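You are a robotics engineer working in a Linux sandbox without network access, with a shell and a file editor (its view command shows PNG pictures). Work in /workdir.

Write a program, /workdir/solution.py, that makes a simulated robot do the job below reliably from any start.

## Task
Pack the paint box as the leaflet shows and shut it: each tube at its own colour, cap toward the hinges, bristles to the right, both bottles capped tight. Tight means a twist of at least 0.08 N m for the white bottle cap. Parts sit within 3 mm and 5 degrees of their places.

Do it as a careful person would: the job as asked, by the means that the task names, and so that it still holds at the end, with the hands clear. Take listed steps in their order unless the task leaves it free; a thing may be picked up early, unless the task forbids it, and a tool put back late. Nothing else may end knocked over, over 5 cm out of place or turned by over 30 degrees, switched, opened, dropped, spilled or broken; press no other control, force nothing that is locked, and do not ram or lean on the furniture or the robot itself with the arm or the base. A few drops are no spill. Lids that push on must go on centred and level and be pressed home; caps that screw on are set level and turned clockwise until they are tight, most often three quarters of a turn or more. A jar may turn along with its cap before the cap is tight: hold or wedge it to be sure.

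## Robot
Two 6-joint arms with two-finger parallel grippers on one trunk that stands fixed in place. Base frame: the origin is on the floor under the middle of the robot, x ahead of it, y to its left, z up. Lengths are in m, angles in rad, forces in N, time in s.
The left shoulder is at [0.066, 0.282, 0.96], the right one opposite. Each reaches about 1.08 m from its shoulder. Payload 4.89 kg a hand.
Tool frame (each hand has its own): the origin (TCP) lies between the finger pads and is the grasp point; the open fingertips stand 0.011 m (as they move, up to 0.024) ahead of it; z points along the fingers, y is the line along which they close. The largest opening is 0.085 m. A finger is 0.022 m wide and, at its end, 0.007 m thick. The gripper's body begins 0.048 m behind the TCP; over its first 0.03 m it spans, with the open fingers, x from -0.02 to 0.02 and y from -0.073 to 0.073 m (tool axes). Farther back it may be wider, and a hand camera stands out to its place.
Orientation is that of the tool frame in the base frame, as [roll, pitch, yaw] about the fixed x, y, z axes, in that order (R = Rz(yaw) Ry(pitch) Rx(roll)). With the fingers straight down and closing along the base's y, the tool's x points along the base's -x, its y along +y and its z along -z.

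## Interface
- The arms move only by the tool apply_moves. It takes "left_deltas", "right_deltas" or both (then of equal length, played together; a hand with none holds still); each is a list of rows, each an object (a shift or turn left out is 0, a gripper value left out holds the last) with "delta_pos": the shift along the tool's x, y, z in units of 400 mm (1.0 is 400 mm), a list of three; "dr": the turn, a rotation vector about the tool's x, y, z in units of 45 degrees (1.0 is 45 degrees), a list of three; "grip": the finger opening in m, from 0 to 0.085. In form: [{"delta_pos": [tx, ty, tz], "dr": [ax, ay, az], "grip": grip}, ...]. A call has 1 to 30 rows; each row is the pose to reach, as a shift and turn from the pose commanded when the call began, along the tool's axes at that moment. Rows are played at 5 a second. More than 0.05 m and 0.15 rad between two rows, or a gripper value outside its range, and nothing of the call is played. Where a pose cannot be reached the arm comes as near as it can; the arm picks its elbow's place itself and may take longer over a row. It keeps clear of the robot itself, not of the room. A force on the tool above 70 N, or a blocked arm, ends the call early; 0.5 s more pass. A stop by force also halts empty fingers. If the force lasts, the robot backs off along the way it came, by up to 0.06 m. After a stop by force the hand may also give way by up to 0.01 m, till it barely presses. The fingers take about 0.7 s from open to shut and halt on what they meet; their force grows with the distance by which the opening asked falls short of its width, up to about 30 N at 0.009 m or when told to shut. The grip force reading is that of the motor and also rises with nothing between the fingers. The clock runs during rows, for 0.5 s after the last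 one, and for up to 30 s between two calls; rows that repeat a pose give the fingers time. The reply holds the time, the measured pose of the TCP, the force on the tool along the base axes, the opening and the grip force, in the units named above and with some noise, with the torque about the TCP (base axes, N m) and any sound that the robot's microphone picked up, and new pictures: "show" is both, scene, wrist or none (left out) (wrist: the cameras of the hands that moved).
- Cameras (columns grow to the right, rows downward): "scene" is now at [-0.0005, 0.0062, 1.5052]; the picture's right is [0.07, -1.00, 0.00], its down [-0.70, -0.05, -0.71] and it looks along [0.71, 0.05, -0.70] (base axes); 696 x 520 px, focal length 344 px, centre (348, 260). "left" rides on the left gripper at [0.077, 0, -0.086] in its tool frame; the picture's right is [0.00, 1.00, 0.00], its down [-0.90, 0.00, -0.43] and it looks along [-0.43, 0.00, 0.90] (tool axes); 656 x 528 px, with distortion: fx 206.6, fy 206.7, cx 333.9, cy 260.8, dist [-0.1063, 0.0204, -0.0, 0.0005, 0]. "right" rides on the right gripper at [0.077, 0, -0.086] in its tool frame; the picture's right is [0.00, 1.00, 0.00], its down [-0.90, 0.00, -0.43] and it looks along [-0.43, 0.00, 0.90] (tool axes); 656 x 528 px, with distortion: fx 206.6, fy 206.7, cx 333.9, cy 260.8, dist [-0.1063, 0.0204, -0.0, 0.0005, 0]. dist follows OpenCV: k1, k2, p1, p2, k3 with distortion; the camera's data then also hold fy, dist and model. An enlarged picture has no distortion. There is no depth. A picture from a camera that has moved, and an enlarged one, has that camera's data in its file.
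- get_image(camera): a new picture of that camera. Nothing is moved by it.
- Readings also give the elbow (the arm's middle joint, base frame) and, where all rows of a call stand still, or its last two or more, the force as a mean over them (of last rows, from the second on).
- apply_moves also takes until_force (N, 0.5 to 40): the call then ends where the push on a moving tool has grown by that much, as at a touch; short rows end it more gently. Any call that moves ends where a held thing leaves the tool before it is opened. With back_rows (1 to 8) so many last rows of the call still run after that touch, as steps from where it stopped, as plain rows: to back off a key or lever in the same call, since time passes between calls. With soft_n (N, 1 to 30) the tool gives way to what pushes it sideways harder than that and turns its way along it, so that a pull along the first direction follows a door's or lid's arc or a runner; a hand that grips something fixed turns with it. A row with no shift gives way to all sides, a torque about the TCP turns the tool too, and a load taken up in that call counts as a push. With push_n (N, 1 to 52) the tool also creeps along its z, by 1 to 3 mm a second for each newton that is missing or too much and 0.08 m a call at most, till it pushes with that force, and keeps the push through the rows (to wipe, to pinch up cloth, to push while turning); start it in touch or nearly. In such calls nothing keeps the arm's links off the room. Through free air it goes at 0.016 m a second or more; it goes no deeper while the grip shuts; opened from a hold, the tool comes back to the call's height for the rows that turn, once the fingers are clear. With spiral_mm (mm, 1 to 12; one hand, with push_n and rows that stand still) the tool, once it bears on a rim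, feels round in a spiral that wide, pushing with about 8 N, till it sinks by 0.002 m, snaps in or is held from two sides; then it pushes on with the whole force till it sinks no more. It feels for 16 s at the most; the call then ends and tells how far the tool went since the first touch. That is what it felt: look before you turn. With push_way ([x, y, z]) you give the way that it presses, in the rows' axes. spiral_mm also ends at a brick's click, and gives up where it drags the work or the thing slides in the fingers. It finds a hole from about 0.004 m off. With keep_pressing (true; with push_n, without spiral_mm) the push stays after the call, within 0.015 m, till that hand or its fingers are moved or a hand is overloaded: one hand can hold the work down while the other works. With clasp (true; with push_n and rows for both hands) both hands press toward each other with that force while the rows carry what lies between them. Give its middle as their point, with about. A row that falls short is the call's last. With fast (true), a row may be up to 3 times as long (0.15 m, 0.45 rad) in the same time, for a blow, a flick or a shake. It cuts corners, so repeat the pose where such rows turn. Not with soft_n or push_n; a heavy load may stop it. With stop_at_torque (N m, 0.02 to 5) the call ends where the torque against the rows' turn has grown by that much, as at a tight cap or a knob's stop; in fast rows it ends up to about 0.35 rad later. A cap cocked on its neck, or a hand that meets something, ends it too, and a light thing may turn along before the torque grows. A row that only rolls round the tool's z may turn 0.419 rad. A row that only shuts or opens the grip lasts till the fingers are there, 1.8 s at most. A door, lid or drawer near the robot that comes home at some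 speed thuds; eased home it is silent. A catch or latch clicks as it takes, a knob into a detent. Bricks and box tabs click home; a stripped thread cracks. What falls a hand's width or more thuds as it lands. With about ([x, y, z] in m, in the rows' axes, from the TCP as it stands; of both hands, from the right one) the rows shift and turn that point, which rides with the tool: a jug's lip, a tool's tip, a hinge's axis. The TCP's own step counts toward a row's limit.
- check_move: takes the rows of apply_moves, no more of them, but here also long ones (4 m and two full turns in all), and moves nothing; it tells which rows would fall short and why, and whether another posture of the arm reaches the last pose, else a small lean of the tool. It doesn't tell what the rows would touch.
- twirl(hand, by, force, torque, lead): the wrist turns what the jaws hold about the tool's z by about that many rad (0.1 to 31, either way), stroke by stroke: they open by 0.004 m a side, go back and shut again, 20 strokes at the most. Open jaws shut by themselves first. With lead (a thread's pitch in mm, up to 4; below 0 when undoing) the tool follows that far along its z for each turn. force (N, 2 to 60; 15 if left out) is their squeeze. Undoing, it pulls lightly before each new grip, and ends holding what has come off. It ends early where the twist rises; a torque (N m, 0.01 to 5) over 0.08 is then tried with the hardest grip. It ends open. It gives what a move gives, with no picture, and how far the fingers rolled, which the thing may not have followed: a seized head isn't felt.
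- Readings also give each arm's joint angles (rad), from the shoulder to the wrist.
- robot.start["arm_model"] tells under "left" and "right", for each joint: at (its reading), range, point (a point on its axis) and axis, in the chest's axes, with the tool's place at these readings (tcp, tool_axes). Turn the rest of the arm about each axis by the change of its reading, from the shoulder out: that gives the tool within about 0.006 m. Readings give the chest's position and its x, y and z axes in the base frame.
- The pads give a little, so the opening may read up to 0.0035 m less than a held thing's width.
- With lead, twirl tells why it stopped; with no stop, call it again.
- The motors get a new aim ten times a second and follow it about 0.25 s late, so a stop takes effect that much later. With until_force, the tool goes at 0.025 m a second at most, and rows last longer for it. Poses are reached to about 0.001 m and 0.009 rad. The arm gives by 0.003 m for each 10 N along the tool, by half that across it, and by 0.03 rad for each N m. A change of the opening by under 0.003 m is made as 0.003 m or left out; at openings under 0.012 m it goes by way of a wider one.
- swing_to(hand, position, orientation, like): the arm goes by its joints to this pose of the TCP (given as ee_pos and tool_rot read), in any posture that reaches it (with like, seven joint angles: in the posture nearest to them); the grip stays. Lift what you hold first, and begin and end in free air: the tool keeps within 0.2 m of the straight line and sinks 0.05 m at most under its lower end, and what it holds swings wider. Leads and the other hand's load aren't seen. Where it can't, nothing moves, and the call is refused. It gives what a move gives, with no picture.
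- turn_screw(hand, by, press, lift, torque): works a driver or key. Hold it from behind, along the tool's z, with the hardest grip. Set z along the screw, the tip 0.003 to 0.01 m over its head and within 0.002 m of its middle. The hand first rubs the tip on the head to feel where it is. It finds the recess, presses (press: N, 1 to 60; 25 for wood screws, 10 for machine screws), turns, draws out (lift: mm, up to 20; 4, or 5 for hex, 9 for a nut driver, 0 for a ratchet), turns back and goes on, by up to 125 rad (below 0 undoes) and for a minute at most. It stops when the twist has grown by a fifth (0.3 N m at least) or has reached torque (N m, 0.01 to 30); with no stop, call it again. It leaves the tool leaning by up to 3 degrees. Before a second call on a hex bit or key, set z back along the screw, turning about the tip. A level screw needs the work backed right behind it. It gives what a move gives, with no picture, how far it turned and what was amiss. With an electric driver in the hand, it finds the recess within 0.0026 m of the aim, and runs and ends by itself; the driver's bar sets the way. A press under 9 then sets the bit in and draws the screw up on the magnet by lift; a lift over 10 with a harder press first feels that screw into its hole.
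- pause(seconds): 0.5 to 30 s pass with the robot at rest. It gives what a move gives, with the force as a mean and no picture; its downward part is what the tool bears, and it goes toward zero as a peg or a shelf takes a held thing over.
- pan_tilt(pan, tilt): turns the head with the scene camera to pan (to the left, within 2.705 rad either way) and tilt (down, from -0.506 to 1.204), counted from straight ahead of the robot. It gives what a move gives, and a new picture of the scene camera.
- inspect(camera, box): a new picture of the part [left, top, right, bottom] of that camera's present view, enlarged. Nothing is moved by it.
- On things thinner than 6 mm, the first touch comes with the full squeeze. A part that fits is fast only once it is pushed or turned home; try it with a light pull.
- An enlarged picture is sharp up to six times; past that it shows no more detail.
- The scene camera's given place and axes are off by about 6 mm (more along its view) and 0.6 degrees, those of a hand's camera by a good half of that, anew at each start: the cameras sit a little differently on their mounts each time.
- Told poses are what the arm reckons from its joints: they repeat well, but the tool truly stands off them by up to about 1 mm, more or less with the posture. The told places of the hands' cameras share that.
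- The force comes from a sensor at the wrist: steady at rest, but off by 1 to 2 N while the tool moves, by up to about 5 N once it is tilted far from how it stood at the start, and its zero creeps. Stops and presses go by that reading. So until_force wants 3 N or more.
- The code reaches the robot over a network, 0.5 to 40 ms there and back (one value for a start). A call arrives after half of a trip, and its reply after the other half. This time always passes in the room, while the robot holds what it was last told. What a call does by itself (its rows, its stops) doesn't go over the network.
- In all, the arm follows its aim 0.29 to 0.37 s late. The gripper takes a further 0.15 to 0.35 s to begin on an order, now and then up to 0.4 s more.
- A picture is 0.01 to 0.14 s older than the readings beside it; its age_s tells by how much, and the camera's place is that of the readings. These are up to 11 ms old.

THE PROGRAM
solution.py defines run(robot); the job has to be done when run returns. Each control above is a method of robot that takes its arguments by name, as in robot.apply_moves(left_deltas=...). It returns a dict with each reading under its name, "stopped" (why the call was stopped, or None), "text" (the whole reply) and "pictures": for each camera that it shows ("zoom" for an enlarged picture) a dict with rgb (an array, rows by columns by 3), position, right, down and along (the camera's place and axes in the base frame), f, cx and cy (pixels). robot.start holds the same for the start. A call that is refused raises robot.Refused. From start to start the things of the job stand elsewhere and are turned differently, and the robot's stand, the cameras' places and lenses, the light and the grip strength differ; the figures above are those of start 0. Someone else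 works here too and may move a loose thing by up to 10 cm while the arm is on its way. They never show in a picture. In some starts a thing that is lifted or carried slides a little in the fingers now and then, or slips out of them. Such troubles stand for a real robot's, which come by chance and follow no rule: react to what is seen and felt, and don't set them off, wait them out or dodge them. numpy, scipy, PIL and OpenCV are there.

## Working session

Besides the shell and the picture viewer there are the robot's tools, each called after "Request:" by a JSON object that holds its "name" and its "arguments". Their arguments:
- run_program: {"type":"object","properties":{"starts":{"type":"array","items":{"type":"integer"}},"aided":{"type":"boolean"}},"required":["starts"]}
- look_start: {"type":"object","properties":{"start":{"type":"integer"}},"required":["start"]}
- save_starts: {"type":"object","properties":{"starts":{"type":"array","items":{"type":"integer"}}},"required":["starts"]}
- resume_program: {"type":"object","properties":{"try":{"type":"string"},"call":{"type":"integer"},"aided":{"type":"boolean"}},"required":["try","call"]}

Start 0 reads:
time: 0.0
left_ee_pos: [0.5581, 0.3081, 1.0706]
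left_tool_rot: [-3.141, 0.0, -3.141]
left_force: [0.0, 0.0, 0.0]
left_wrist_torque: [0.0, 0.0, 0.0]
left_gripper_width: 0.0853
left_gripper_force: 0.1
left_joint angles: [-0.044, 0.017, 0.0, 1.74, 1.758, 1.571, -0.045]
left_elbow: [0.0679, 0.4128, 1.385]
right_ee_pos: [0.5538, -0.0883, 1.0005]
right_tool_rot: [-3.142, 0.0, 3.14]
right_force: [0.0, 0.0, 0.0]
right_wrist_torque: [0.0, 0.0, 0.0]
right_gripper_width: 0.0853
right_gripper_force: 0.2
right_joint angles: [0.365, 0.26, 0.0, 1.644, 1.904, 1.571, 0.365]
right_elbow: [0.159, -0.375, 1.3709]
chest position: [-0.0003, -0.0001, 0.96]
chest axes: [[1.0, -0.0004, 0.0], [0.0004, 1.0, 0.0], [0.0, 0.0, 1.0]]
head pan, tilt: [0.073, 0.782]
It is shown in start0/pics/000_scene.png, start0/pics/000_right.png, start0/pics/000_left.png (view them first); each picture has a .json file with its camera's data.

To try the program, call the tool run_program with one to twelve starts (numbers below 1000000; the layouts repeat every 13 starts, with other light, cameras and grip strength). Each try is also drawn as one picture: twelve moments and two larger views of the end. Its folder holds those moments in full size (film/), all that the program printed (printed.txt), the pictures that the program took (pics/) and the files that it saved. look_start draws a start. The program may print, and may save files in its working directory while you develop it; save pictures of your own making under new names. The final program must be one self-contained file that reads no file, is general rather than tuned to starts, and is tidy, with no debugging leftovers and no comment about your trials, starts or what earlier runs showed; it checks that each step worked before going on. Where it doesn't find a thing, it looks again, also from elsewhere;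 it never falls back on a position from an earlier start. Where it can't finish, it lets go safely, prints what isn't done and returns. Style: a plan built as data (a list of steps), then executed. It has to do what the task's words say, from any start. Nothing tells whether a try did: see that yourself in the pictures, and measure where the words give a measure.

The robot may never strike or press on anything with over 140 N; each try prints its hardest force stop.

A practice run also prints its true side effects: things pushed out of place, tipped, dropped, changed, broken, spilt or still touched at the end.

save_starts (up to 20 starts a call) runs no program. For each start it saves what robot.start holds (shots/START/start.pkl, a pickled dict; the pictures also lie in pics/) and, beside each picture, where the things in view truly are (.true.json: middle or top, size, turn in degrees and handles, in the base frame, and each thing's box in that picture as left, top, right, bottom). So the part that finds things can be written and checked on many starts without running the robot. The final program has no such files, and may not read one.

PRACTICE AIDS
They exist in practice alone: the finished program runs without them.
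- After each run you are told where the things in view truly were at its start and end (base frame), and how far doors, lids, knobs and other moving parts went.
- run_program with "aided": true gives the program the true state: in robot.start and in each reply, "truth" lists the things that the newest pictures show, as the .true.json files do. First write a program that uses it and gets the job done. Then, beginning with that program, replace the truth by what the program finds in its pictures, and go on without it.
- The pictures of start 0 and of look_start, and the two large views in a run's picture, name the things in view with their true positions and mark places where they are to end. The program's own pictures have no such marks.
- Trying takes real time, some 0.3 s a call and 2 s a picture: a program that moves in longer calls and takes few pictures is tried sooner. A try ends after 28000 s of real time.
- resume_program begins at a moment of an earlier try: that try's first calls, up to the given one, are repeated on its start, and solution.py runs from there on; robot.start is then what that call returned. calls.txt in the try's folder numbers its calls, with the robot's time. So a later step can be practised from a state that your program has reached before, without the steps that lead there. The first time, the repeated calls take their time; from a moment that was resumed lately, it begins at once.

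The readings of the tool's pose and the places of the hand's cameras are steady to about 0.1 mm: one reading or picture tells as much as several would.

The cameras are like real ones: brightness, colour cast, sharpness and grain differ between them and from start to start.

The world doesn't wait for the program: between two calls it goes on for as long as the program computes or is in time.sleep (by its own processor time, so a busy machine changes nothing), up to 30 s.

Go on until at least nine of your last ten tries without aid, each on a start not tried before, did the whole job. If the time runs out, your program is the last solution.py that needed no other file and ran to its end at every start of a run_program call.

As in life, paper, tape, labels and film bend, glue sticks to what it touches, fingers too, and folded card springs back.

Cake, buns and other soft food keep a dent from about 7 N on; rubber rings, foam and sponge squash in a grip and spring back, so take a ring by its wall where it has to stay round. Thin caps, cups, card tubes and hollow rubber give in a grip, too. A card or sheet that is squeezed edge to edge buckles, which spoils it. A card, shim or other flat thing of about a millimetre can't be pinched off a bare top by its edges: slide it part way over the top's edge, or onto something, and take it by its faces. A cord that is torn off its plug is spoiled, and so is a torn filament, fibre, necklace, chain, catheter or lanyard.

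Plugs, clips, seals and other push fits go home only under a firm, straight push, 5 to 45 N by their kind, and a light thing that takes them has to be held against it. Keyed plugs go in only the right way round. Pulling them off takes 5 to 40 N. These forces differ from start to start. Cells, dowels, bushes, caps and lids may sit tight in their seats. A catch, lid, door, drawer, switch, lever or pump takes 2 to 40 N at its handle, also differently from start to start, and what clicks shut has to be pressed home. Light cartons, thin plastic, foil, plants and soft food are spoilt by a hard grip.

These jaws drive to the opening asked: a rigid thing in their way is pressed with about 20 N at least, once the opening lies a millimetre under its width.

```bash
cd /workdir; ls -laR . | head -50; nproc; free -g; python3 -c "import cv2, scipy, numpy; print(cv2.__version__, scipy.__version__, numpy.__version__)"; cat start0/pics/*.json
```

```text
.:
total 16
drwxr-xr-x  4 agent agent 4096 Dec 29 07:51 .
drwxr-xr-x 22 root  root  4096 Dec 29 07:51 ..
drwxr-xr-x  2 agent agent 4096 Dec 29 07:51 pics
drwxr-xr-x  3 agent agent 4096 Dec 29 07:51 start0

./pics:
total 8
drwxr-xr-x 2 agent agent 4096 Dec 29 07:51 .
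drwxr-xr-x 4 agent agent 4096 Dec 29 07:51 ..

./start0:
total 12
drwxr-xr-x 3 agent agent 4096 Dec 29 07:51 .
drwxr-xr-x 4 agent agent 4096 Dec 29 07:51 ..
drwxr-xr-x 2 agent agent 4096 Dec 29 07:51 pics

./start0/pics:
total 1452
drwxr-xr-x 2 agent agent   4096 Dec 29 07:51 .
drwxr-xr-x 3 agent agent   4096 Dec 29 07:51 ..
-rw-r--r-- 1 agent agent    272 Jan  1  1970 000_left.json
-rw-r--r-- 1 agent agent 511796 Jan  1  1970 000_left.png
-rw-r--r-- 1 agent agent    274 Jan  1  1970 000_right.json
-rw-r--r-- 1 agent agent 424487 Jan  1  1970 000_right.png
-rw-r--r-- 1 agent agent    197 Jan  1  1970 000_scene.json
-rw-r--r-- 1 agent agent 524699 Jan  1  1970 000_scene.png
2
               total        used        free      shared  buff/cache   available
Mem:               3           0           3           0           0           3
Swap:              0           0           0
4.12.0 1.16.1 2.3.5
{"position": [0.4811, 0.3089, 1.1571], "right": [0.0015, 1.0, 0.0004], "down": [0.9025, -0.0015, 0.4307], "along": [0.4307, -0.0003, -0.9025], "f": 206.6, "cx": 333.9, "cy": 260.8, "fy": 206.7, "dist": [-0.1063, 0.0204, -0.0, 0.0005, 0], "model": "radial", "age_s": 0.037}{"position": [0.4761, -0.0875, 1.0868], "right": [0.0016, 1.0, -0.0001], "down": [0.9027, -0.0014, 0.4303], "along": [0.4303, -0.0007, -0.9027], "f": 206.6, "cx": 333.9, "cy": 260.8, "fy": 206.7, "dist": [-0.1063, 0.0204, -0.0, 0.0005, 0], "model": "radial", "age_s": 0.048}{"position": [-0.0005, 0.0062, 1.5052], "right": [0.0729, -0.9973, 0.0], "down": [-0.7023, -0.0513, -0.71], "along": [0.7081, 0.0518, -0.7042], "f": 343.9, "cx": 348.0, "cy": 260.0, "age_s": 0.055}
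```

View /workdir/start0/pics/000_scene.png

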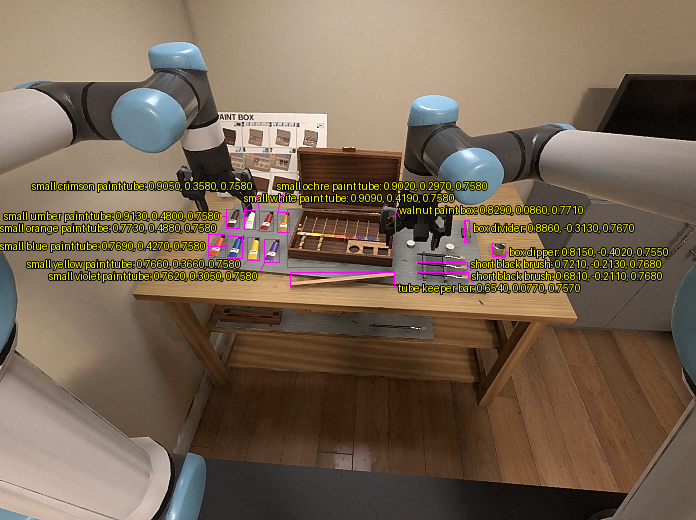

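View /workdir/start0/pics/000_right.png

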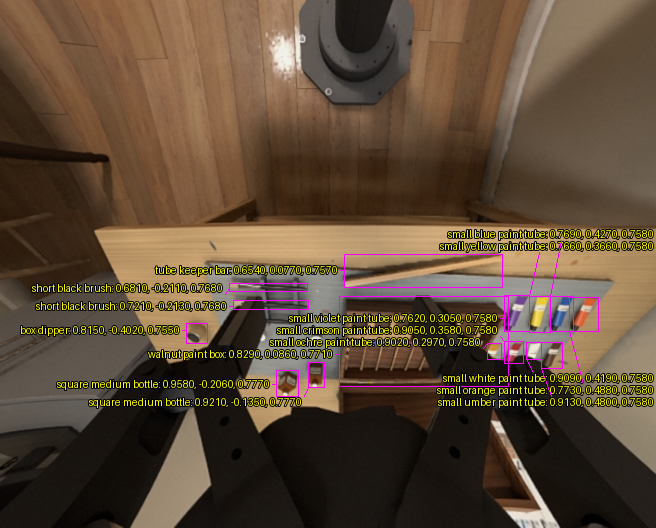

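View /workdir/start0/pics/000_left.png

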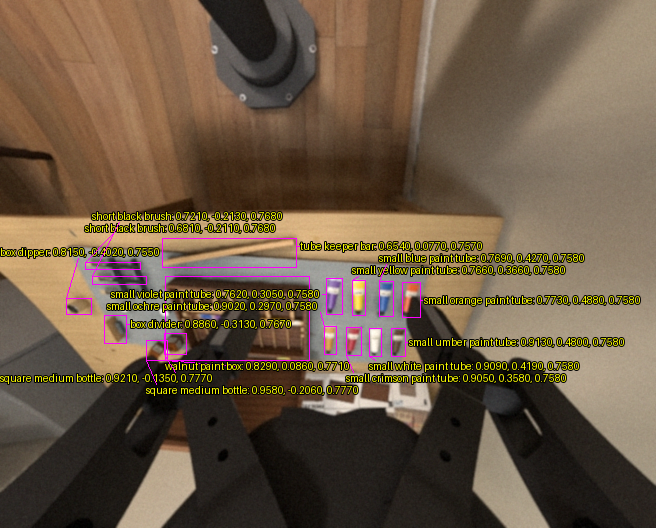

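Request:
{"name": "save_starts", "arguments": {"starts": [0,1,2,3,4,5,6,7,8,9,10,11,12]}}

```text
shots/0: start.pkl, pics/000_scene.true.json, pics/000_right.true.json, pics/000_left.true.json
shots/1: start.pkl, pics/000_scene.true.json, pics/000_right.true.json, pics/000_left.true.json
shots/2: start.pkl, pics/000_scene.true.json, pics/000_right.true.json, pics/000_left.true.json
shots/3: start.pkl, pics/000_scene.true.json, pics/000_right.true.json, pics/000_left.true.json
shots/4: start.pkl, pics/000_scene.true.json, pics/000_right.true.json, pics/000_left.true.json
shots/5: start.pkl, pics/000_scene.true.json, pics/000_right.true.json, pics/000_left.true.json
shots/6: start.pkl, pics/000_scene.true.json, pics/000_right.true.json, pics/000_left.true.json
shots/7: start.pkl, pics/000_scene.true.json, pics/000_right.true.json, pics/000_left.true.json
shots/8: start.pkl, pics/000_scene.true.json, pics/000_right.true.json, pics/000_left.true.json
shots/9: start.pkl, pics/000_scene.true.json, pics/000_right.true.json, pics/000_left.true.json
shots/10: start.pkl, pics/000_scene.true.json, pics/000_right.true.json, pics/000_left.true.json
shots/11: start.pkl, pics/000_scene.true.json, pics/000_right.true.json, pics/000_left.true.json
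shots/12: start.pkl, pics/000_scene.true.json, pics/000_right.true.json, pics/000_left.true.json
```

Request:
{"name": "look_start", "arguments": {"start": 1}}

```text
time: 0.0
left_ee_pos: [0.6438, 0.3265, 1.0959]
left_tool_rot: [-3.141, 0.0, -3.141]
left_force: [0.0, 0.0, 0.0]
left_wrist_torque: [0.0, 0.0, 0.0]
left_gripper_width: 0.0851
left_gripper_force: 0.1
left_joint angles: [-0.072, 0.202, 0.0, 1.468, 1.67, 1.571, -0.072]
left_elbow: [0.146, 0.419, 1.3761]
right_ee_pos: [0.6362, -0.2293, 1.0965]
right_tool_rot: [3.142, 0.0, 3.141]
right_force: [0.0, 0.0, 0.0]
right_wrist_torque: [0.0, 0.0, 0.0]
right_gripper_width: 0.0851
right_gripper_force: 0.1
right_joint angles: [0.098, 0.241, 0.0, 1.417, 1.658, 1.571, 0.098]
right_elbow: [0.1601, -0.4031, 1.3731]
chest position: [0.0001, -0.0, 0.9597]
chest axes: [[1.0, -0.0004, 0.0], [0.0004, 1.0, 0.0], [0.0, 0.0, 1.0]]
head pan, tilt: [0.026, 0.757]
pictures: runs/002_start1/pics/000_scene.png, runs/002_start1/pics/000_right.png, runs/002_start1/pics/000_left.png
```

```bash
cd /workdir; ls -R shots/0 runs; cat shots/0/pics/000_scene.true.json | python3 -m json.tool --compact | head -c 9000; python3 -c "
import pickle
d=pickle.load(open('shots/0/start.pkl','rb'))
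for k,v in d.items():
    if k=='pictures':
        for c,p in v.items(): print(c,{a:(b if a!='rgb' else b.shape) for a,b in p.items()})
    else: print(k,v)
"
```

```text
runs:
002_start1

runs/002_start1:
pics

runs/002_start1/pics:
000_left.json
000_left.png
000_right.json
000_right.png
000_scene.json
000_scene.png

shots/0:
pics
start.pkl

shots/0/pics:
000_left.json
000_left.png
000_left.true.json
000_right.json
000_right.png
000_right.true.json
000_scene.json
000_scene.png
000_scene.true.json
{"time_s":0.0,"things":[{"name":"walnut paint box","centre":[0.829,0.086,0.771],"size":[0.32,0.204,0.038],"yaw":-93.0,"tilt":0,"foot_top_z":[0.752,0.79],"box":[287,209,395,267]},{"name":"small white paint tube","centre":[0.909,0.419,0.758],"size":[0.029,0.087,0.02],"yaw":-88.0,"tilt":8,"foot_top_z":[0.742,0.774],"box":[244,210,255,229]},{"name":"small yellow paint tube","centre":[0.766,0.366,0.758],"size":[0.029,0.087,0.02],"yaw":-88.0,"tilt":8,"foot_top_z":[0.742,0.774],"box":[247,237,259,260]},{"name":"small ochre paint tube","centre":[0.902,0.297,0.758],"size":[0.029,0.087,0.02],"yaw":-93.0,"tilt":8,"foot_top_z":[0.742,0.774],"box":[277,212,289,232]},{"name":"small orange paint tube","centre":[0.773,0.488,0.758],"size":[0.029,0.087,0.02],"yaw":-98.0,"tilt":8,"foot_top_z":[0.742,0.774],"box":[208,234,225,257]},{"name":"small crimson paint tube","centre":[0.905,0.358,0.758],"size":[0.029,0.087,0.02],"yaw":-98.0,"tilt":8,"foot_top_z":[0.742,0.774],"box":[259,211,273,231]},{"name":"small violet paint tube","centre":[0.762,0.305,0.758],"size":[0.029,0.087,0.02],"yaw":-98.0,"tilt":8,"foot_top_z":[0.742,0.774],"box":[264,239,279,262]},{"name":"small blue paint tube","centre":[0.769,0.427,0.758],"size":[0.029,0.087,0.02],"yaw":-93.0,"tilt":8,"foot_top_z":[0.742,0.774],"box":[227,236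,242,258]},{"name":"small umber paint tube","centre":[0.913,0.48,0.758],"size":[0.029,0.087,0.02],"yaw":-93.0,"tilt":8,"foot_top_z":[0.742,0.774],"box":[226,209,239,228]},{"name":"tube keeper bar","centre":[0.654,0.077,0.757],"size":[0.302,0.012,0.014],"yaw":-82.0,"tilt":16,"foot_top_z":[0.74,0.774],"box":[290,272,394,287]},{"name":"box divider","centre":[0.886,-0.313,0.767],"size":[0.004,0.079,0.03],"yaw":-93.0,"tilt":0,"foot_top_z":[0.752,0.782],"box":[464,220,469,242]},{"name":"box dipper","centre":[0.815,-0.402,0.755],"size":[0.032,0.032,0.03],"yaw":122.0,"tilt":0,"foot_top_z":[0.74,0.77],"box":[492,243,505,256]},{"name":"square medium bottle","centre":[0.921,-0.135,0.777],"size":[0.032,0.032,0.05],"yaw":-93.0,"tilt":0,"foot_top_z":[0.752,0.802]},{"name":"square medium bottle","centre":[0.958,-0.206,0.777],"size":[0.032,0.032,0.05],"yaw":-133.0,"tilt":0,"foot_top_z":[0.752,0.802]},{"name":"short black brush","centre":[0.681,-0.211,0.768],"size":[0.145,0.011,0.009],"yaw":-93.0,"tilt":0,"foot_top_z":[0.764,0.773],"box":[417,272,468,279]},{"name":"short black brush","centre":[0.721,-0.213,0.768],"size":[0.145,0.011,0.009],"yaw":-93.0,"tilt":0,"foot_top_z":[0.764,0.773],"box":[417,262,467,269]}]}
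stopped None
text time: 0.0
left_ee_pos: [0.5581, 0.3081, 1.0706]
left_tool_rot: [-3.141, 0.0, -3.141]
left_force: [0.0, 0.0, 0.0]
left_wrist_torque: [0.0, 0.0, 0.0]
left_gripper_width: 0.0853
left_gripper_force: 0.1
left_joint angles: [-0.044, 0.017, 0.0, 1.74, 1.758, 1.571, -0.045]
left_elbow: [0.0679, 0.4128, 1.385]
right_ee_pos: [0.5538, -0.0883, 1.0005]
right_tool_rot: [-3.142, 0.0, 3.14]
right_force: [0.0, 0.0, 0.0]
right_wrist_torque: [0.0, 0.0, 0.0]
right_gripper_width: 0.0853
right_gripper_force: 0.2
right_joint angles: [0.365, 0.26, 0.0, 1.644, 1.904, 1.571, 0.365]
right_elbow: [0.159, -0.375, 1.3709]
chest position: [-0.0003, -0.0001, 0.96]
chest axes: [[1.0, -0.0004, 0.0], [0.0004, 1.0, 0.0], [0.0, 0.0, 1.0]]
head pan, tilt: [0.073, 0.782]
time 0.0
left_ee_pos [0.5581, 0.3081, 1.0706]
left_tool_rot [-3.141, 0.0, -3.141]
left_force [0.0, 0.0, 0.0]
left_wrist_torque [0.0, 0.0, 0.0]
left_gripper_width 0.0853
left_gripper_force 0.1
left_joint angles [-0.044, 0.017, 0.0, 1.74, 1.758, 1.571, -0.045]
left_elbow [0.0679, 0.4128, 1.385]
right_ee_pos [0.5538, -0.0883, 1.0005]
right_tool_rot [-3.142, 0.0, 3.14]
right_force [0.0, 0.0, 0.0]
right_wrist_torque [0.0, 0.0, 0.0]
right_gripper_width 0.0853
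right_gripper_force 0.2
right_joint angles [0.365, 0.26, 0.0, 1.644, 1.904, 1.571, 0.365]
right_elbow [0.159, -0.375, 1.3709]
chest position [-0.0003, -0.0001, 0.96]
chest axes [[1.0, -0.0004, 0.0], [0.0004, 1.0, 0.0], [0.0, 0.0, 1.0]]
head pan, tilt [0.073, 0.782]
scene {'position': array([-5.0000e-04,  6.2000e-03,  1.5052e+00]), 'right': array([ 0.0729, -0.9973,  0.    ]), 'down': array([-0.7023, -0.0513, -0.71  ]), 'along': array([ 0.7081,  0.0518, -0.7042]), 'f': 343.9, 'cx': 348.0, 'cy': 260.0, 'age_s': 0.055, 'rgb': (520, 696, 3)}
right {'position': array([ 0.4761, -0.0875,  1.0868]), 'right': array([ 1.6e-03,  1.0e+00, -1.0e-04]), 'down': array([ 0.9027, -0.0014,  0.4303]), 'along': array([ 4.303e-01, -7.000e-04, -9.027e-01]), 'f': 206.6, 'cx': 333.9, 'cy': 260.8, 'fy': 206.7, 'dist': array([-0.1063,  0.0204, -0.    ,  0.0005,  0.    ]), 'model': 'radial', 'age_s': 0.048, 'rgb': (528, 656, 3)}
left {'position': array([0.4811, 0.3089, 1.1571]), 'right': array([1.5e-03, 1.0e+00, 4.0e-04]), 'down': array([ 0.9025, -0.0015,  0.4307]), 'along': array([ 4.307e-01, -3.000e-04, -9.025e-01]), 'f': 206.6, 'cx': 333.9, 'cy': 260.8, 'fy': 206.7, 'dist': array([-0.1063,  0.0204, -0.    ,  0.0005,  0.    ]), 'model': 'radial', 'age_s': 0.037, 'rgb': (528, 656, 3)}
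arm_model {'left': {'at': [-0.04451, 0.01658, 0.0, 1.73992, 1.75737, 1.57149, -0.04485], 'range': [[-2.96706, 2.96706], [-1.65806, 1.95477], [0.0, 0.0], [0.03491, 2.86234], [-1.15192, 4.76475], [-2.96706, 2.96706], [-3.05433, 3.05433]], 'point': [[0.06, 0.42, 0.0], [0.0661, 0.2821, 0.0], [0.0661, 0.2821, 0.0], [0.0674, 0.4133, 0.4249], [0.4522, 0.4305, 0.3526], [0.4579, 0.3036, 0.3526], [0.5579, 0.3081, 0.2526]], 'axis': [[0.0, 0.0, -1.0], [-0.0445, 0.999, 0.0], [0.0, 0.0, 0.0], [-0.0445, 0.999, 0.0], [0.0445, -0.999, 0.0], [0.999, 0.0445, 0.0009], [-0.0009, -0.0008, 1.0]], 'slides': [False, False, False, False, False, False, False], 'tcp': [0.558, 0.3082, 0.1106], 'tool_axes': [[-1.0, 0.0003, -0.0009], [0.0003, 1.0, 0.0008], [0.0009, 0.0008, -1.0]]}, 'right': {'at': [0.36495, 0.25988, 0.0, 1.6441, 1.9045, 1.57062, 0.36547], 'range': [[-2.96706, 2.96706], [-1.65806, 1.95477], [0.0, 0.0], [0.03491, 2.86234], [-1.15192, 4.76475], [-2.96706, 2.96706], [-3.05433, 3.05433]], 'point': [[0.06, -0.42, 0.0], [0.0108, -0.2911, 0.0], [0.0108, -0.2911, 0.0], [0.1595, -0.3745, 0.4107], [0.5056, -0.2423, 0.2825], [0.4602, -0.1236, 0.2825], [0.5537, -0.0879, 0.1826]], 'axis': [[0.0, 0.0, 1.0], [-0.3569, 0.9341, 0.0], [0.0, 0.0, 0.0], [-0.3569, 0.9341, 0.0], [0.3569, -0.9341, 0.0], [-0.9341, -0.3569, -0.0005], [0.0004, 0.0004, -1.0]], 'slides': [False, False, False, False, False, False, False], 'tcp': [0.5538, -0.0878, 0.0406], 'tool_axes': [[-1.0, 0.0005, -0.0004], [0.0005, 1.0, 0.0004], [0.0004, 0.0004, -1.0]]}}
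```

View /workdir/runs/002_start1/pics/000_scene.png

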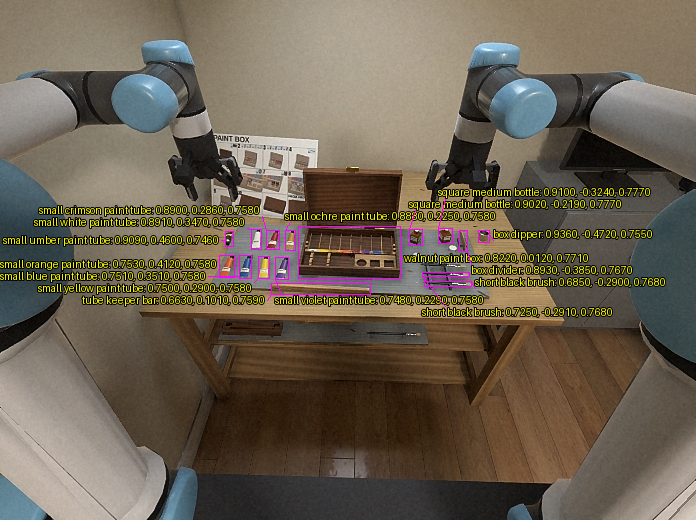

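```bash
cd /workdir; python3 - <<'E'
import json
for s in range(13):
    seen={}
    for c in ['scene','left','right']:
        for t in json.load(open(f'shots/{s}/pics/000_{c}.true.json'))['things']:
            seen[(t['name'],tuple(t['centre']))]=t
    print('start',s)
    for k,t in sorted(seen.items()): print('   ',t['name'],t['centre'],t['size'],t['yaw'],t['tilt'],t['foot_top_z'],{a:b for a,b in t.items() if a not in ('name','centre','size','yaw','tilt','foot_top_z','box')} or '')
E
cat > solution.py <<'E'
import numpy as np
from PIL import Image
def run(robot):
    def z(name, box):
        r = robot.inspect(camera='scene', box=box)
        print(name, r['text'], {k:(v if k!='rgb' else v.shape) for k,v in r['pictures']['zoom'].items()})
    z('leaflet',[205,125,325,225])
    z('box',[290,160,410,290])
    z('right',[400,210,510,295])
    z('left',[205,215,305,295])
E
```

```text
start 0
    box dipper [0.815, -0.402, 0.755] [0.032, 0.032, 0.03] 122.0 0 [0.74, 0.77] 
    box divider [0.886, -0.313, 0.767] [0.004, 0.079, 0.03] -93.0 0 [0.752, 0.782] 
    short black brush [0.681, -0.211, 0.768] [0.145, 0.011, 0.009] -93.0 0 [0.764, 0.773] 
    short black brush [0.721, -0.213, 0.768] [0.145, 0.011, 0.009] -93.0 0 [0.764, 0.773] 
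    small blue paint tube [0.769, 0.427, 0.758] [0.029, 0.087, 0.02] -93.0 8 [0.742, 0.774] 
    small crimson paint tube [0.905, 0.358, 0.758] [0.029, 0.087, 0.02] -98.0 8 [0.742, 0.774] 
    small ochre paint tube [0.902, 0.297, 0.758] [0.029, 0.087, 0.02] -93.0 8 [0.742, 0.774] 
    small orange paint tube [0.773, 0.488, 0.758] [0.029, 0.087, 0.02] -98.0 8 [0.742, 0.774] 
    small umber paint tube [0.913, 0.48, 0.758] [0.029, 0.087, 0.02] -93.0 8 [0.742, 0.774] 
    small violet paint tube [0.762, 0.305, 0.758] [0.029, 0.087, 0.02] -98.0 8 [0.742, 0.774] 
    small white paint tube [0.909, 0.419, 0.758] [0.029, 0.087, 0.02] -88.0 8 [0.742, 0.774] 
    small yellow paint tube [0.766, 0.366, 0.758] [0.029, 0.087, 0.02] -88.0 8 [0.742, 0.774] 
    square medium bottle [0.921, -0.135, 0.777] [0.032, 0.032, 0.05] -93.0 0 [0.752, 0.802] 
    square medium bottle [0.958, -0.206, 0.777] [0.032, 0.032, 0.05] -133.0 0 [0.752, 0.802] 
    tube keeper bar [0.654, 0.077, 0.757] [0.302, 0.012, 0.014] -82.0 16 [0.74, 0.774] 
    walnut paint box [0.829, 0.086, 0.771] [0.32, 0.204, 0.038] -93.0 0 [0.752, 0.79] 
start 1
    box dipper [0.936, -0.472, 0.755] [0.032, 0.032, 0.03] 53.0 0 [0.74, 0.77] 
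    box divider [0.893, -0.385, 0.767] [0.004, 0.079, 0.03] -91.0 0 [0.752, 0.782] 
    short black brush [0.685, -0.29, 0.768] [0.145, 0.011, 0.009] -91.0 0 [0.764, 0.773] 
    short black brush [0.725, -0.291, 0.768] [0.145, 0.011, 0.009] -91.0 0 [0.764, 0.773] 
    small blue paint tube [0.751, 0.351, 0.758] [0.029, 0.087, 0.02] -91.0 8 [0.742, 0.774] 
    small crimson paint tube [0.89, 0.286, 0.758] [0.029, 0.087, 0.02] -96.0 8 [0.742, 0.774] 
    small ochre paint tube [0.888, 0.225, 0.758] [0.029, 0.087, 0.02] -91.0 8 [0.742, 0.774] 
    small orange paint tube [0.753, 0.412, 0.758] [0.029, 0.087, 0.02] -96.0 8 [0.742, 0.774] 
    small umber paint tube [0.909, 0.46, 0.746] [0.029, 0.087, 0.02] 105.0 8 [0.73, 0.762] 
    small violet paint tube [0.748, 0.229, 0.758] [0.029, 0.087, 0.02] -96.0 8 [0.742, 0.774] 
    small white paint tube [0.891, 0.347, 0.758] [0.029, 0.087, 0.02] -86.0 8 [0.742, 0.774] 
    small yellow paint tube [0.75, 0.29, 0.758] [0.029, 0.087, 0.02] -86.0 8 [0.742, 0.774] 
    square medium bottle [0.902, -0.219, 0.777] [0.032, 0.032, 0.05] -121.0 0 [0.752, 0.802] 
    square medium bottle [0.91, -0.324, 0.777] [0.032, 0.032, 0.05] -166.0 0 [0.752, 0.802] 
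    tube keeper bar [0.663, 0.101, 0.759] [0.302, 0.012, 0.014] -93.0 0 [0.752, 0.766] 
    walnut paint box [0.822, 0.012, 0.771] [0.32, 0.204, 0.038] -91.0 0 [0.752, 0.79] 
start 2
    box dipper [0.817, -0.415, 0.767] [0.032, 0.032, 0.03] 92.0 0 [0.752, 0.782] 
    box divider [0.905, -0.385, 0.767] [0.004, 0.079, 0.03] -90.0 0 [0.752, 0.782] 
    short black brush [0.695, -0.295, 0.768] [0.145, 0.011, 0.009] -90.0 0 [0.764, 0.773] 
    short black brush [0.735, -0.295, 0.768] [0.145, 0.011, 0.009] -90.0 0 [0.764, 0.773] 
    small blue paint tube [0.746, 0.347, 0.758] [0.029, 0.087, 0.02] -90.0 8 [0.742, 0.774] 
    small crimson paint tube [0.886, 0.286, 0.758] [0.029, 0.087, 0.02] -95.0 8 [0.742, 0.774] 
    small ochre paint tube [0.886, 0.225, 0.758] [0.029, 0.087, 0.02] -90.0 8 [0.742, 0.774] 
    small orange paint tube [0.746, 0.408, 0.758] [0.029, 0.087, 0.02] -95.0 8 [0.742, 0.774] 
    small umber paint tube [0.886, 0.408, 0.758] [0.029, 0.087, 0.02] -90.0 8 [0.742, 0.774] 
    small violet paint tube [0.746, 0.225, 0.758] [0.029, 0.087, 0.02] -95.0 8 [0.742, 0.774] 
    small white paint tube [0.886, 0.347, 0.758] [0.029, 0.087, 0.02] -85.0 8 [0.742, 0.774] 
    small yellow paint tube [0.746, 0.286, 0.758] [0.029, 0.087, 0.02] -85.0 8 [0.742, 0.774] 
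    square medium bottle [0.914, -0.187, 0.777] [0.032, 0.032, 0.05] -156.0 0 [0.752, 0.802] 
    square medium bottle [1.005, -0.312, 0.765] [0.032, 0.032, 0.05] 5.0 0 [0.74, 0.79] 
    tube keeper bar [0.677, 0.01, 0.759] [0.302, 0.012, 0.014] -90.0 0 [0.752, 0.766] 
    walnut paint box [0.825, 0.01, 0.771] [0.32, 0.204, 0.038] -90.0 0 [0.752, 0.79] 
start 3
    box dipper [0.612, -0.262, 0.756] [0.032, 0.032, 0.03] -89.0 90 [0.739, 0.774] 
    box divider [0.904, -0.378, 0.767] [0.004, 0.079, 0.03] -88.0 0 [0.752, 0.782] 
    short black brush [0.692, -0.294, 0.768] [0.145, 0.011, 0.009] -88.0 0 [0.764, 0.773] 
    short black brush [0.732, -0.293, 0.768] [0.145, 0.011, 0.009] -88.0 0 [0.764, 0.773] 
    small blue paint tube [0.724, 0.35, 0.758] [0.029, 0.087, 0.02] -88.0 8 [0.742, 0.774] 
    small crimson paint tube [0.865, 0.292, 0.758] [0.029, 0.087, 0.02] -93.0 8 [0.742, 0.774] 
    small ochre paint tube [0.867, 0.232, 0.758] [0.029, 0.087, 0.02] -88.0 8 [0.742, 0.774] 
    small orange paint tube [0.722, 0.41, 0.758] [0.029, 0.087, 0.02] -93.0 8 [0.742, 0.774] 
    small umber paint tube [0.862, 0.414, 0.758] [0.029, 0.087, 0.02] -88.0 8 [0.742, 0.774] 
    small violet paint tube [0.727, 0.228, 0.758] [0.029, 0.087, 0.02] -93.0 8 [0.742, 0.774] 
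    small white paint tube [0.864, 0.354, 0.758] [0.029, 0.087, 0.02] -83.0 8 [0.742, 0.774] 
    small yellow paint tube [0.726, 0.289, 0.758] [0.029, 0.087, 0.02] -83.0 8 [0.742, 0.774] 
    square medium bottle [0.924, -0.197, 0.777] [0.032, 0.032, 0.05] -88.0 0 [0.752, 0.802] 
    square medium bottle [0.967, -0.28, 0.777] [0.032, 0.032, 0.05] 13.0 0 [0.752, 0.802] 
    tube keeper bar [0.665, 0.011, 0.759] [0.302, 0.012, 0.014] -88.0 0 [0.752, 0.766] 
    walnut paint box [0.813, 0.015, 0.771] [0.32, 0.204, 0.038] -88.0 0 [0.752, 0.79] 
start 4
    box dipper [0.61, -0.232, 0.755] [0.032, 0.032, 0.03] 35.0 0 [0.74, 0.77] 
    box divider [0.896, -0.281, 0.767] [0.004, 0.079, 0.03] -92.0 0 [0.752, 0.782] 
    short black brush [0.689, -0.184, 0.768] [0.145, 0.011, 0.009] -92.0 0 [0.764, 0.773] 
    short black brush [0.729, -0.186, 0.768] [0.145, 0.011, 0.009] -92.0 0 [0.764, 0.773] 
    small blue paint tube [0.76, 0.456, 0.758] [0.029, 0.087, 0.02] -92.0 8 [0.742, 0.774] 
    small crimson paint tube [0.898, 0.39, 0.758] [0.029, 0.087, 0.02] -97.0 8 [0.742, 0.774] 
    small ochre paint tube [0.896, 0.329, 0.758] [0.029, 0.087, 0.02] -92.0 8 [0.742, 0.774] 
    small orange paint tube [0.762, 0.517, 0.758] [0.029, 0.087, 0.02] -97.0 8 [0.742, 0.774] 
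    small umber paint tube [0.902, 0.512, 0.758] [0.029, 0.087, 0.02] -92.0 8 [0.742, 0.774] 
    small violet paint tube [0.756, 0.334, 0.758] [0.029, 0.087, 0.02] -97.0 8 [0.742, 0.774] 
    small white paint tube [0.9, 0.451, 0.758] [0.029, 0.087, 0.02] -87.0 8 [0.742, 0.774] 
    small yellow paint tube [0.758, 0.395, 0.758] [0.029, 0.087, 0.02] -87.0 8 [0.742, 0.774] 
    square medium bottle [0.924, -0.18, 0.777] [0.032, 0.032, 0.05] 17.0 0 [0.752, 0.802] 
    square medium bottle [0.927, -0.102, 0.777] [0.032, 0.032, 0.05] -92.0 0 [0.752, 0.802] 
    tube keeper bar [0.67, 0.103, 0.759] [0.302, 0.012, 0.014] 81.0 0 [0.752, 0.766] 
    walnut paint box [0.829, 0.116, 0.771] [0.32, 0.204, 0.038] -92.0 0 [0.752, 0.79] 
start 5
    box dipper [0.894, -0.315, 0.767] [0.032, 0.032, 0.03] -177.0 0 [0.752, 0.782] 
    box divider [0.905, -0.385, 0.767] [0.004, 0.079, 0.03] -90.0 0 [0.752, 0.782] 
    short black brush [0.695, -0.295, 0.768] [0.145, 0.011, 0.009] -90.0 0 [0.764, 0.773] 
    short black brush [0.735, -0.295, 0.768] [0.145, 0.011, 0.009] -90.0 0 [0.764, 0.773] 
    small blue paint tube [0.745, 0.347, 0.758] [0.029, 0.087, 0.02] -90.0 8 [0.742, 0.774] 
    small crimson paint tube [0.885, 0.286, 0.758] [0.029, 0.087, 0.02] -95.0 8 [0.742, 0.774] 
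    small ochre paint tube [0.885, 0.225, 0.758] [0.029, 0.087, 0.02] -90.0 8 [0.742, 0.774] 
    small orange paint tube [0.745, 0.408, 0.758] [0.029, 0.087, 0.02] -95.0 8 [0.742, 0.774] 
    small umber paint tube [0.885, 0.408, 0.758] [0.029, 0.087, 0.02] -90.0 8 [0.742, 0.774] 
    small violet paint tube [0.745, 0.225, 0.758] [0.029, 0.087, 0.02] -95.0 8 [0.742, 0.774] 
    small white paint tube [0.885, 0.347, 0.758] [0.029, 0.087, 0.02] -85.0 8 [0.742, 0.774] 
    small yellow paint tube [0.745, 0.286, 0.758] [0.029, 0.087, 0.02] -85.0 8 [0.742, 0.774] 
    square medium bottle [0.93, -0.205, 0.777] [0.032, 0.032, 0.05] -90.0 0 [0.752, 0.802] 
    square medium bottle [1.012, -0.347, 0.765] [0.032, 0.032, 0.05] -135.0 0 [0.74, 0.79] 
    tube keeper bar [0.677, 0.01, 0.759] [0.302, 0.012, 0.014] -90.0 0 [0.752, 0.766] 
    walnut paint box [0.825, 0.01, 0.771] [0.32, 0.204, 0.038] -90.0 0 [0.752, 0.79] 
start 6
    box dipper [0.639, -0.342, 0.755] [0.032, 0.032, 0.03] 178.0 0 [0.74, 0.77] 
    box divider [0.905, -0.435, 0.767] [0.004, 0.079, 0.03] -90.0 0 [0.752, 0.782] 
    short black brush [0.695, -0.345, 0.768] [0.145, 0.011, 0.009] -90.0 0 [0.764, 0.773] 
    short black brush [0.735, -0.345, 0.768] [0.145, 0.011, 0.009] -90.0 0 [0.764, 0.773] 
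    small blue paint tube [0.746, 0.297, 0.758] [0.029, 0.087, 0.02] -90.0 8 [0.742, 0.774] 
    small crimson paint tube [0.886, 0.236, 0.758] [0.029, 0.087, 0.02] -95.0 8 [0.742, 0.774] 
    small ochre paint tube [0.886, 0.175, 0.758] [0.029, 0.087, 0.02] -90.0 8 [0.742, 0.774] 
    small orange paint tube [0.746, 0.358, 0.758] [0.029, 0.087, 0.02] -95.0 8 [0.742, 0.774] 
    small umber paint tube [0.886, 0.358, 0.758] [0.029, 0.087, 0.02] -90.0 8 [0.742, 0.774] 
    small violet paint tube [0.746, 0.175, 0.758] [0.029, 0.087, 0.02] -95.0 8 [0.742, 0.774] 
    small white paint tube [0.886, 0.297, 0.758] [0.029, 0.087, 0.02] -85.0 8 [0.742, 0.774] 
    small yellow paint tube [0.746, 0.236, 0.758] [0.029, 0.087, 0.02] -85.0 8 [0.742, 0.774] 
    square medium bottle [0.945, -0.246, 0.777] [0.032, 0.032, 0.05] -38.0 0 [0.752, 0.802] 
    square medium bottle [0.957, -0.394, 0.777] [0.032, 0.032, 0.05] 46.0 0 [0.752, 0.802] 
    tube keeper bar [0.677, -0.04, 0.759] [0.302, 0.012, 0.014] -90.0 0 [0.752, 0.766] 
    walnut paint box [0.825, -0.04, 0.771] [0.32, 0.204, 0.038] -90.0 0 [0.752, 0.79] 
start 7
    box dipper [0.967, -0.248, 0.767] [0.032, 0.032, 0.03] -90.0 0 [0.752, 0.782] 
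    box divider [0.91, -0.323, 0.767] [0.004, 0.079, 0.03] -91.0 0 [0.752, 0.782] 
    short black brush [0.701, -0.231, 0.768] [0.145, 0.011, 0.009] -91.0 0 [0.764, 0.773] 
    short black brush [0.741, -0.231, 0.768] [0.145, 0.011, 0.009] -91.0 0 [0.764, 0.773] 
    small blue paint tube [0.758, 0.411, 0.758] [0.029, 0.087, 0.02] -91.0 8 [0.742, 0.774] 
    small crimson paint tube [0.897, 0.348, 0.758] [0.029, 0.087, 0.02] -96.0 8 [0.742, 0.774] 
    small ochre paint tube [0.896, 0.287, 0.758] [0.029, 0.087, 0.02] -91.0 8 [0.742, 0.774] 
    small orange paint tube [0.758, 0.472, 0.758] [0.029, 0.087, 0.02] -96.0 8 [0.742, 0.774] 
    small umber paint tube [0.898, 0.47, 0.758] [0.029, 0.087, 0.02] -91.0 8 [0.742, 0.774] 
    small violet paint tube [0.756, 0.289, 0.758] [0.029, 0.087, 0.02] -96.0 8 [0.742, 0.774] 
    small white paint tube [0.898, 0.41, 0.758] [0.029, 0.087, 0.02] -86.0 8 [0.742, 0.774] 
    small yellow paint tube [0.757, 0.35, 0.758] [0.029, 0.087, 0.02] -86.0 8 [0.742, 0.774] 
    square medium bottle [0.912, -0.229, 0.777] [0.032, 0.032, 0.05] -121.0 0 [0.752, 0.802] 
    square medium bottle [0.937, -0.143, 0.777] [0.032, 0.032, 0.05] -91.0 0 [0.752, 0.802] 
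    tube keeper bar [0.645, 0.195, 0.746] [0.302, 0.012, 0.014] 93.0 90 [0.74, 0.752] 
    walnut paint box [0.834, 0.073, 0.771] [0.32, 0.204, 0.038] -91.0 0 [0.752, 0.79] 
start 8
    box dipper [0.895, -0.23, 0.767] [0.032, 0.032, 0.03] -27.0 0 [0.752, 0.782] 
    box divider [0.901, -0.285, 0.767] [0.004, 0.079, 0.03] -91.0 0 [0.752, 0.782] 
    short black brush [0.694, -0.19, 0.768] [0.145, 0.011, 0.009] -91.0 0 [0.764, 0.773] 
    short black brush [0.734, -0.191, 0.768] [0.145, 0.011, 0.009] -91.0 0 [0.764, 0.773] 
    small blue paint tube [0.759, 0.451, 0.758] [0.029, 0.087, 0.02] -91.0 8 [0.742, 0.774] 
    small crimson paint tube [0.898, 0.387, 0.758] [0.029, 0.087, 0.02] -96.0 8 [0.742, 0.774] 
    small ochre paint tube [0.896, 0.326, 0.758] [0.029, 0.087, 0.02] -91.0 8 [0.742, 0.774] 
    small orange paint tube [0.76, 0.512, 0.758] [0.029, 0.087, 0.02] -96.0 8 [0.742, 0.774] 
    small umber paint tube [0.9, 0.509, 0.758] [0.029, 0.087, 0.02] -91.0 8 [0.742, 0.774] 
    small violet paint tube [0.756, 0.329, 0.758] [0.029, 0.087, 0.02] -96.0 8 [0.742, 0.774] 
    small white paint tube [0.899, 0.448, 0.758] [0.029, 0.087, 0.02] -86.0 8 [0.742, 0.774] 
    small yellow paint tube [0.758, 0.39, 0.758] [0.029, 0.087, 0.02] -86.0 8 [0.742, 0.774] 
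    square medium bottle [0.908, -0.168, 0.777] [0.032, 0.032, 0.05] 158.0 0 [0.752, 0.802] 
    square medium bottle [1.03, -0.096, 0.756] [0.032, 0.032, 0.05] -65.0 90 [0.74, 0.772] 
    tube keeper bar [0.683, 0.116, 0.759] [0.302, 0.012, 0.014] -91.0 0 [0.752, 0.766] 
    walnut paint box [0.848, 0.098, 0.771] [0.32, 0.204, 0.038] 93.0 0 [0.752, 0.79] 
start 9
    box dipper [0.807, -0.439, 0.76] [0.032, 0.032, 0.03] 24.0 28 [0.738, 0.782] 
    box divider [0.906, -0.388, 0.767] [0.004, 0.079, 0.03] -91.0 0 [0.752, 0.782] 
    short black brush [0.698, -0.293, 0.768] [0.145, 0.011, 0.009] -91.0 0 [0.764, 0.773] 
    short black brush [0.738, -0.294, 0.768] [0.145, 0.011, 0.009] -91.0 0 [0.764, 0.773] 
    small blue paint tube [0.762, 0.347, 0.758] [0.029, 0.087, 0.02] -91.0 8 [0.742, 0.774] 
    small crimson paint tube [0.901, 0.283, 0.758] [0.029, 0.087, 0.02] -96.0 8 [0.742, 0.774] 
    small ochre paint tube [0.899, 0.222, 0.758] [0.029, 0.087, 0.02] -91.0 8 [0.742, 0.774] 
    small orange paint tube [0.763, 0.408, 0.758] [0.029, 0.087, 0.02] -96.0 8 [0.742, 0.774] 
    small umber paint tube [0.903, 0.405, 0.758] [0.029, 0.087, 0.02] -91.0 8 [0.742, 0.774] 
    small violet paint tube [0.759, 0.225, 0.758] [0.029, 0.087, 0.02] -96.0 8 [0.742, 0.774] 
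    small white paint tube [0.902, 0.344, 0.758] [0.029, 0.087, 0.02] -86.0 8 [0.742, 0.774] 
    small yellow paint tube [0.761, 0.286, 0.758] [0.029, 0.087, 0.02] -86.0 8 [0.742, 0.774] 
    square medium bottle [0.935, -0.208, 0.777] [0.032, 0.032, 0.05] -91.0 0 [0.752, 0.802] 
    square medium bottle [0.974, -0.279, 0.777] [0.032, 0.032, 0.05] -34.0 0 [0.752, 0.802] 
    tube keeper bar [0.66, -0.029, 0.757] [0.302, 0.012, 0.014] -102.0 17 [0.74, 0.774] 
    walnut paint box [0.834, 0.009, 0.771] [0.32, 0.204, 0.038] -91.0 0 [0.752, 0.79] 
start 10
    box dipper [0.844, -0.391, 0.767] [0.032, 0.032, 0.03] -93.0 0 [0.752, 0.782] 
    box divider [0.843, -0.466, 0.767] [0.004, 0.079, 0.03] -95.0 0 [0.752, 0.782] 
    short black brush [0.641, -0.359, 0.768] [0.145, 0.011, 0.009] -95.0 0 [0.764, 0.773] 
    short black brush [0.681, -0.362, 0.768] [0.145, 0.011, 0.009] -95.0 0 [0.764, 0.773] 
    small blue paint tube [0.743, 0.277, 0.758] [0.029, 0.087, 0.02] -95.0 8 [0.742, 0.774] 
    small crimson paint tube [0.878, 0.204, 0.758] [0.029, 0.087, 0.02] -100.0 8 [0.742, 0.774] 
    small ochre paint tube [0.873, 0.144, 0.758] [0.029, 0.087, 0.02] -95.0 8 [0.742, 0.774] 
    small orange paint tube [0.748, 0.337, 0.758] [0.029, 0.087, 0.02] -100.0 8 [0.742, 0.774] 
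    small umber paint tube [0.888, 0.326, 0.758] [0.029, 0.087, 0.02] -95.0 8 [0.742, 0.774] 
    small violet paint tube [0.733, 0.155, 0.758] [0.029, 0.087, 0.02] -100.0 8 [0.742, 0.774] 
    small white paint tube [0.883, 0.265, 0.758] [0.029, 0.087, 0.02] -90.0 8 [0.742, 0.774] 
    small yellow paint tube [0.738, 0.216, 0.758] [0.029, 0.087, 0.02] -90.0 8 [0.742, 0.774] 
    square medium bottle [0.925, -0.273, 0.777] [0.032, 0.032, 0.05] -130.0 0 [0.752, 0.802] 
    square medium bottle [0.972, -0.35, 0.756] [0.032, 0.032, 0.05] -68.0 90 [0.74, 0.772] 
    tube keeper bar [0.648, -0.054, 0.759] [0.302, 0.012, 0.014] -95.0 0 [0.752, 0.766] 
    walnut paint box [0.795, -0.066, 0.771] [0.32, 0.204, 0.038] -95.0 0 [0.752, 0.79] 
start 11
    box dipper [0.937, -0.317, 0.767] [0.032, 0.032, 0.03] -96.0 0 [0.752, 0.782] 
    box divider [0.907, -0.372, 0.767] [0.004, 0.079, 0.03] -91.0 0 [0.752, 0.782] 
    short black brush [0.699, -0.278, 0.768] [0.145, 0.011, 0.009] -91.0 0 [0.764, 0.773] 
    short black brush [0.739, -0.279, 0.768] [0.145, 0.011, 0.009] -91.0 0 [0.764, 0.773] 
    small blue paint tube [0.76, 0.363, 0.758] [0.029, 0.087, 0.02] -91.0 8 [0.742, 0.774] 
    small crimson paint tube [0.899, 0.299, 0.758] [0.029, 0.087, 0.02] -96.0 8 [0.742, 0.774] 
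    small ochre paint tube [0.898, 0.239, 0.758] [0.029, 0.087, 0.02] -91.0 8 [0.742, 0.774] 
    small orange paint tube [0.761, 0.424, 0.758] [0.029, 0.087, 0.02] -96.0 8 [0.742, 0.774] 
    small umber paint tube [0.901, 0.422, 0.758] [0.029, 0.087, 0.02] -91.0 8 [0.742, 0.774] 
    small violet paint tube [0.758, 0.241, 0.758] [0.029, 0.087, 0.02] -96.0 8 [0.742, 0.774] 
    small white paint tube [0.9, 0.361, 0.758] [0.029, 0.087, 0.02] -86.0 8 [0.742, 0.774] 
    small yellow paint tube [0.759, 0.302, 0.758] [0.029, 0.087, 0.02] -86.0 8 [0.742, 0.774] 
    square medium bottle [0.91, -0.2, 0.777] [0.032, 0.032, 0.05] -76.0 0 [0.752, 0.802] 
    square medium bottle [0.934, -0.252, 0.777] [0.032, 0.032, 0.05] -91.0 0 [0.752, 0.802] 
    tube keeper bar [0.686, 0.027, 0.759] [0.302, 0.012, 0.014] -91.0 0 [0.752, 0.766] 
    walnut paint box [0.871, 0.023, 0.771] [0.32, 0.204, 0.038] 87.0 0 [0.752, 0.79] 
start 12
    box dipper [0.621, -0.328, 0.755] [0.032, 0.032, 0.03] 67.0 0 [0.74, 0.77] 
    box divider [0.911, -0.381, 0.767] [0.004, 0.079, 0.03] -90.0 0 [0.752, 0.782] 
    short black brush [0.7, -0.291, 0.768] [0.145, 0.011, 0.009] -90.0 0 [0.764, 0.773] 
    short black brush [0.74, -0.291, 0.768] [0.145, 0.011, 0.009] -90.0 0 [0.764, 0.773] 
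    small blue paint tube [0.75, 0.351, 0.758] [0.029, 0.087, 0.02] -90.0 8 [0.742, 0.774] 
    small crimson paint tube [0.89, 0.29, 0.758] [0.029, 0.087, 0.02] -95.0 8 [0.742, 0.774] 
    small ochre paint tube [0.89, 0.229, 0.758] [0.029, 0.087, 0.02] -90.0 8 [0.742, 0.774] 
    small orange paint tube [0.749, 0.412, 0.758] [0.029, 0.087, 0.02] -95.0 8 [0.742, 0.774] 
    small umber paint tube [0.889, 0.412, 0.758] [0.029, 0.087, 0.02] -90.0 8 [0.742, 0.774] 
    small violet paint tube [0.75, 0.229, 0.758] [0.029, 0.087, 0.02] -95.0 8 [0.742, 0.774] 
    small white paint tube [0.89, 0.351, 0.758] [0.029, 0.087, 0.02] -85.0 8 [0.742, 0.774] 
    small yellow paint tube [0.75, 0.29, 0.758] [0.029, 0.087, 0.02] -85.0 8 [0.742, 0.774] 
    square medium bottle [0.935, -0.201, 0.777] [0.032, 0.032, 0.05] -90.0 0 [0.752, 0.802] 
    square medium bottle [0.948, -0.304, 0.777] [0.032, 0.032, 0.05] 52.0 0 [0.752, 0.802] 
    tube keeper bar [0.649, -0.002, 0.756] [0.302, 0.012, 0.014] 74.0 11 [0.74, 0.772] 
    walnut paint box [0.868, -0.008, 0.771] [0.32, 0.204, 0.038] 91.0 0 [0.752, 0.79] 
```

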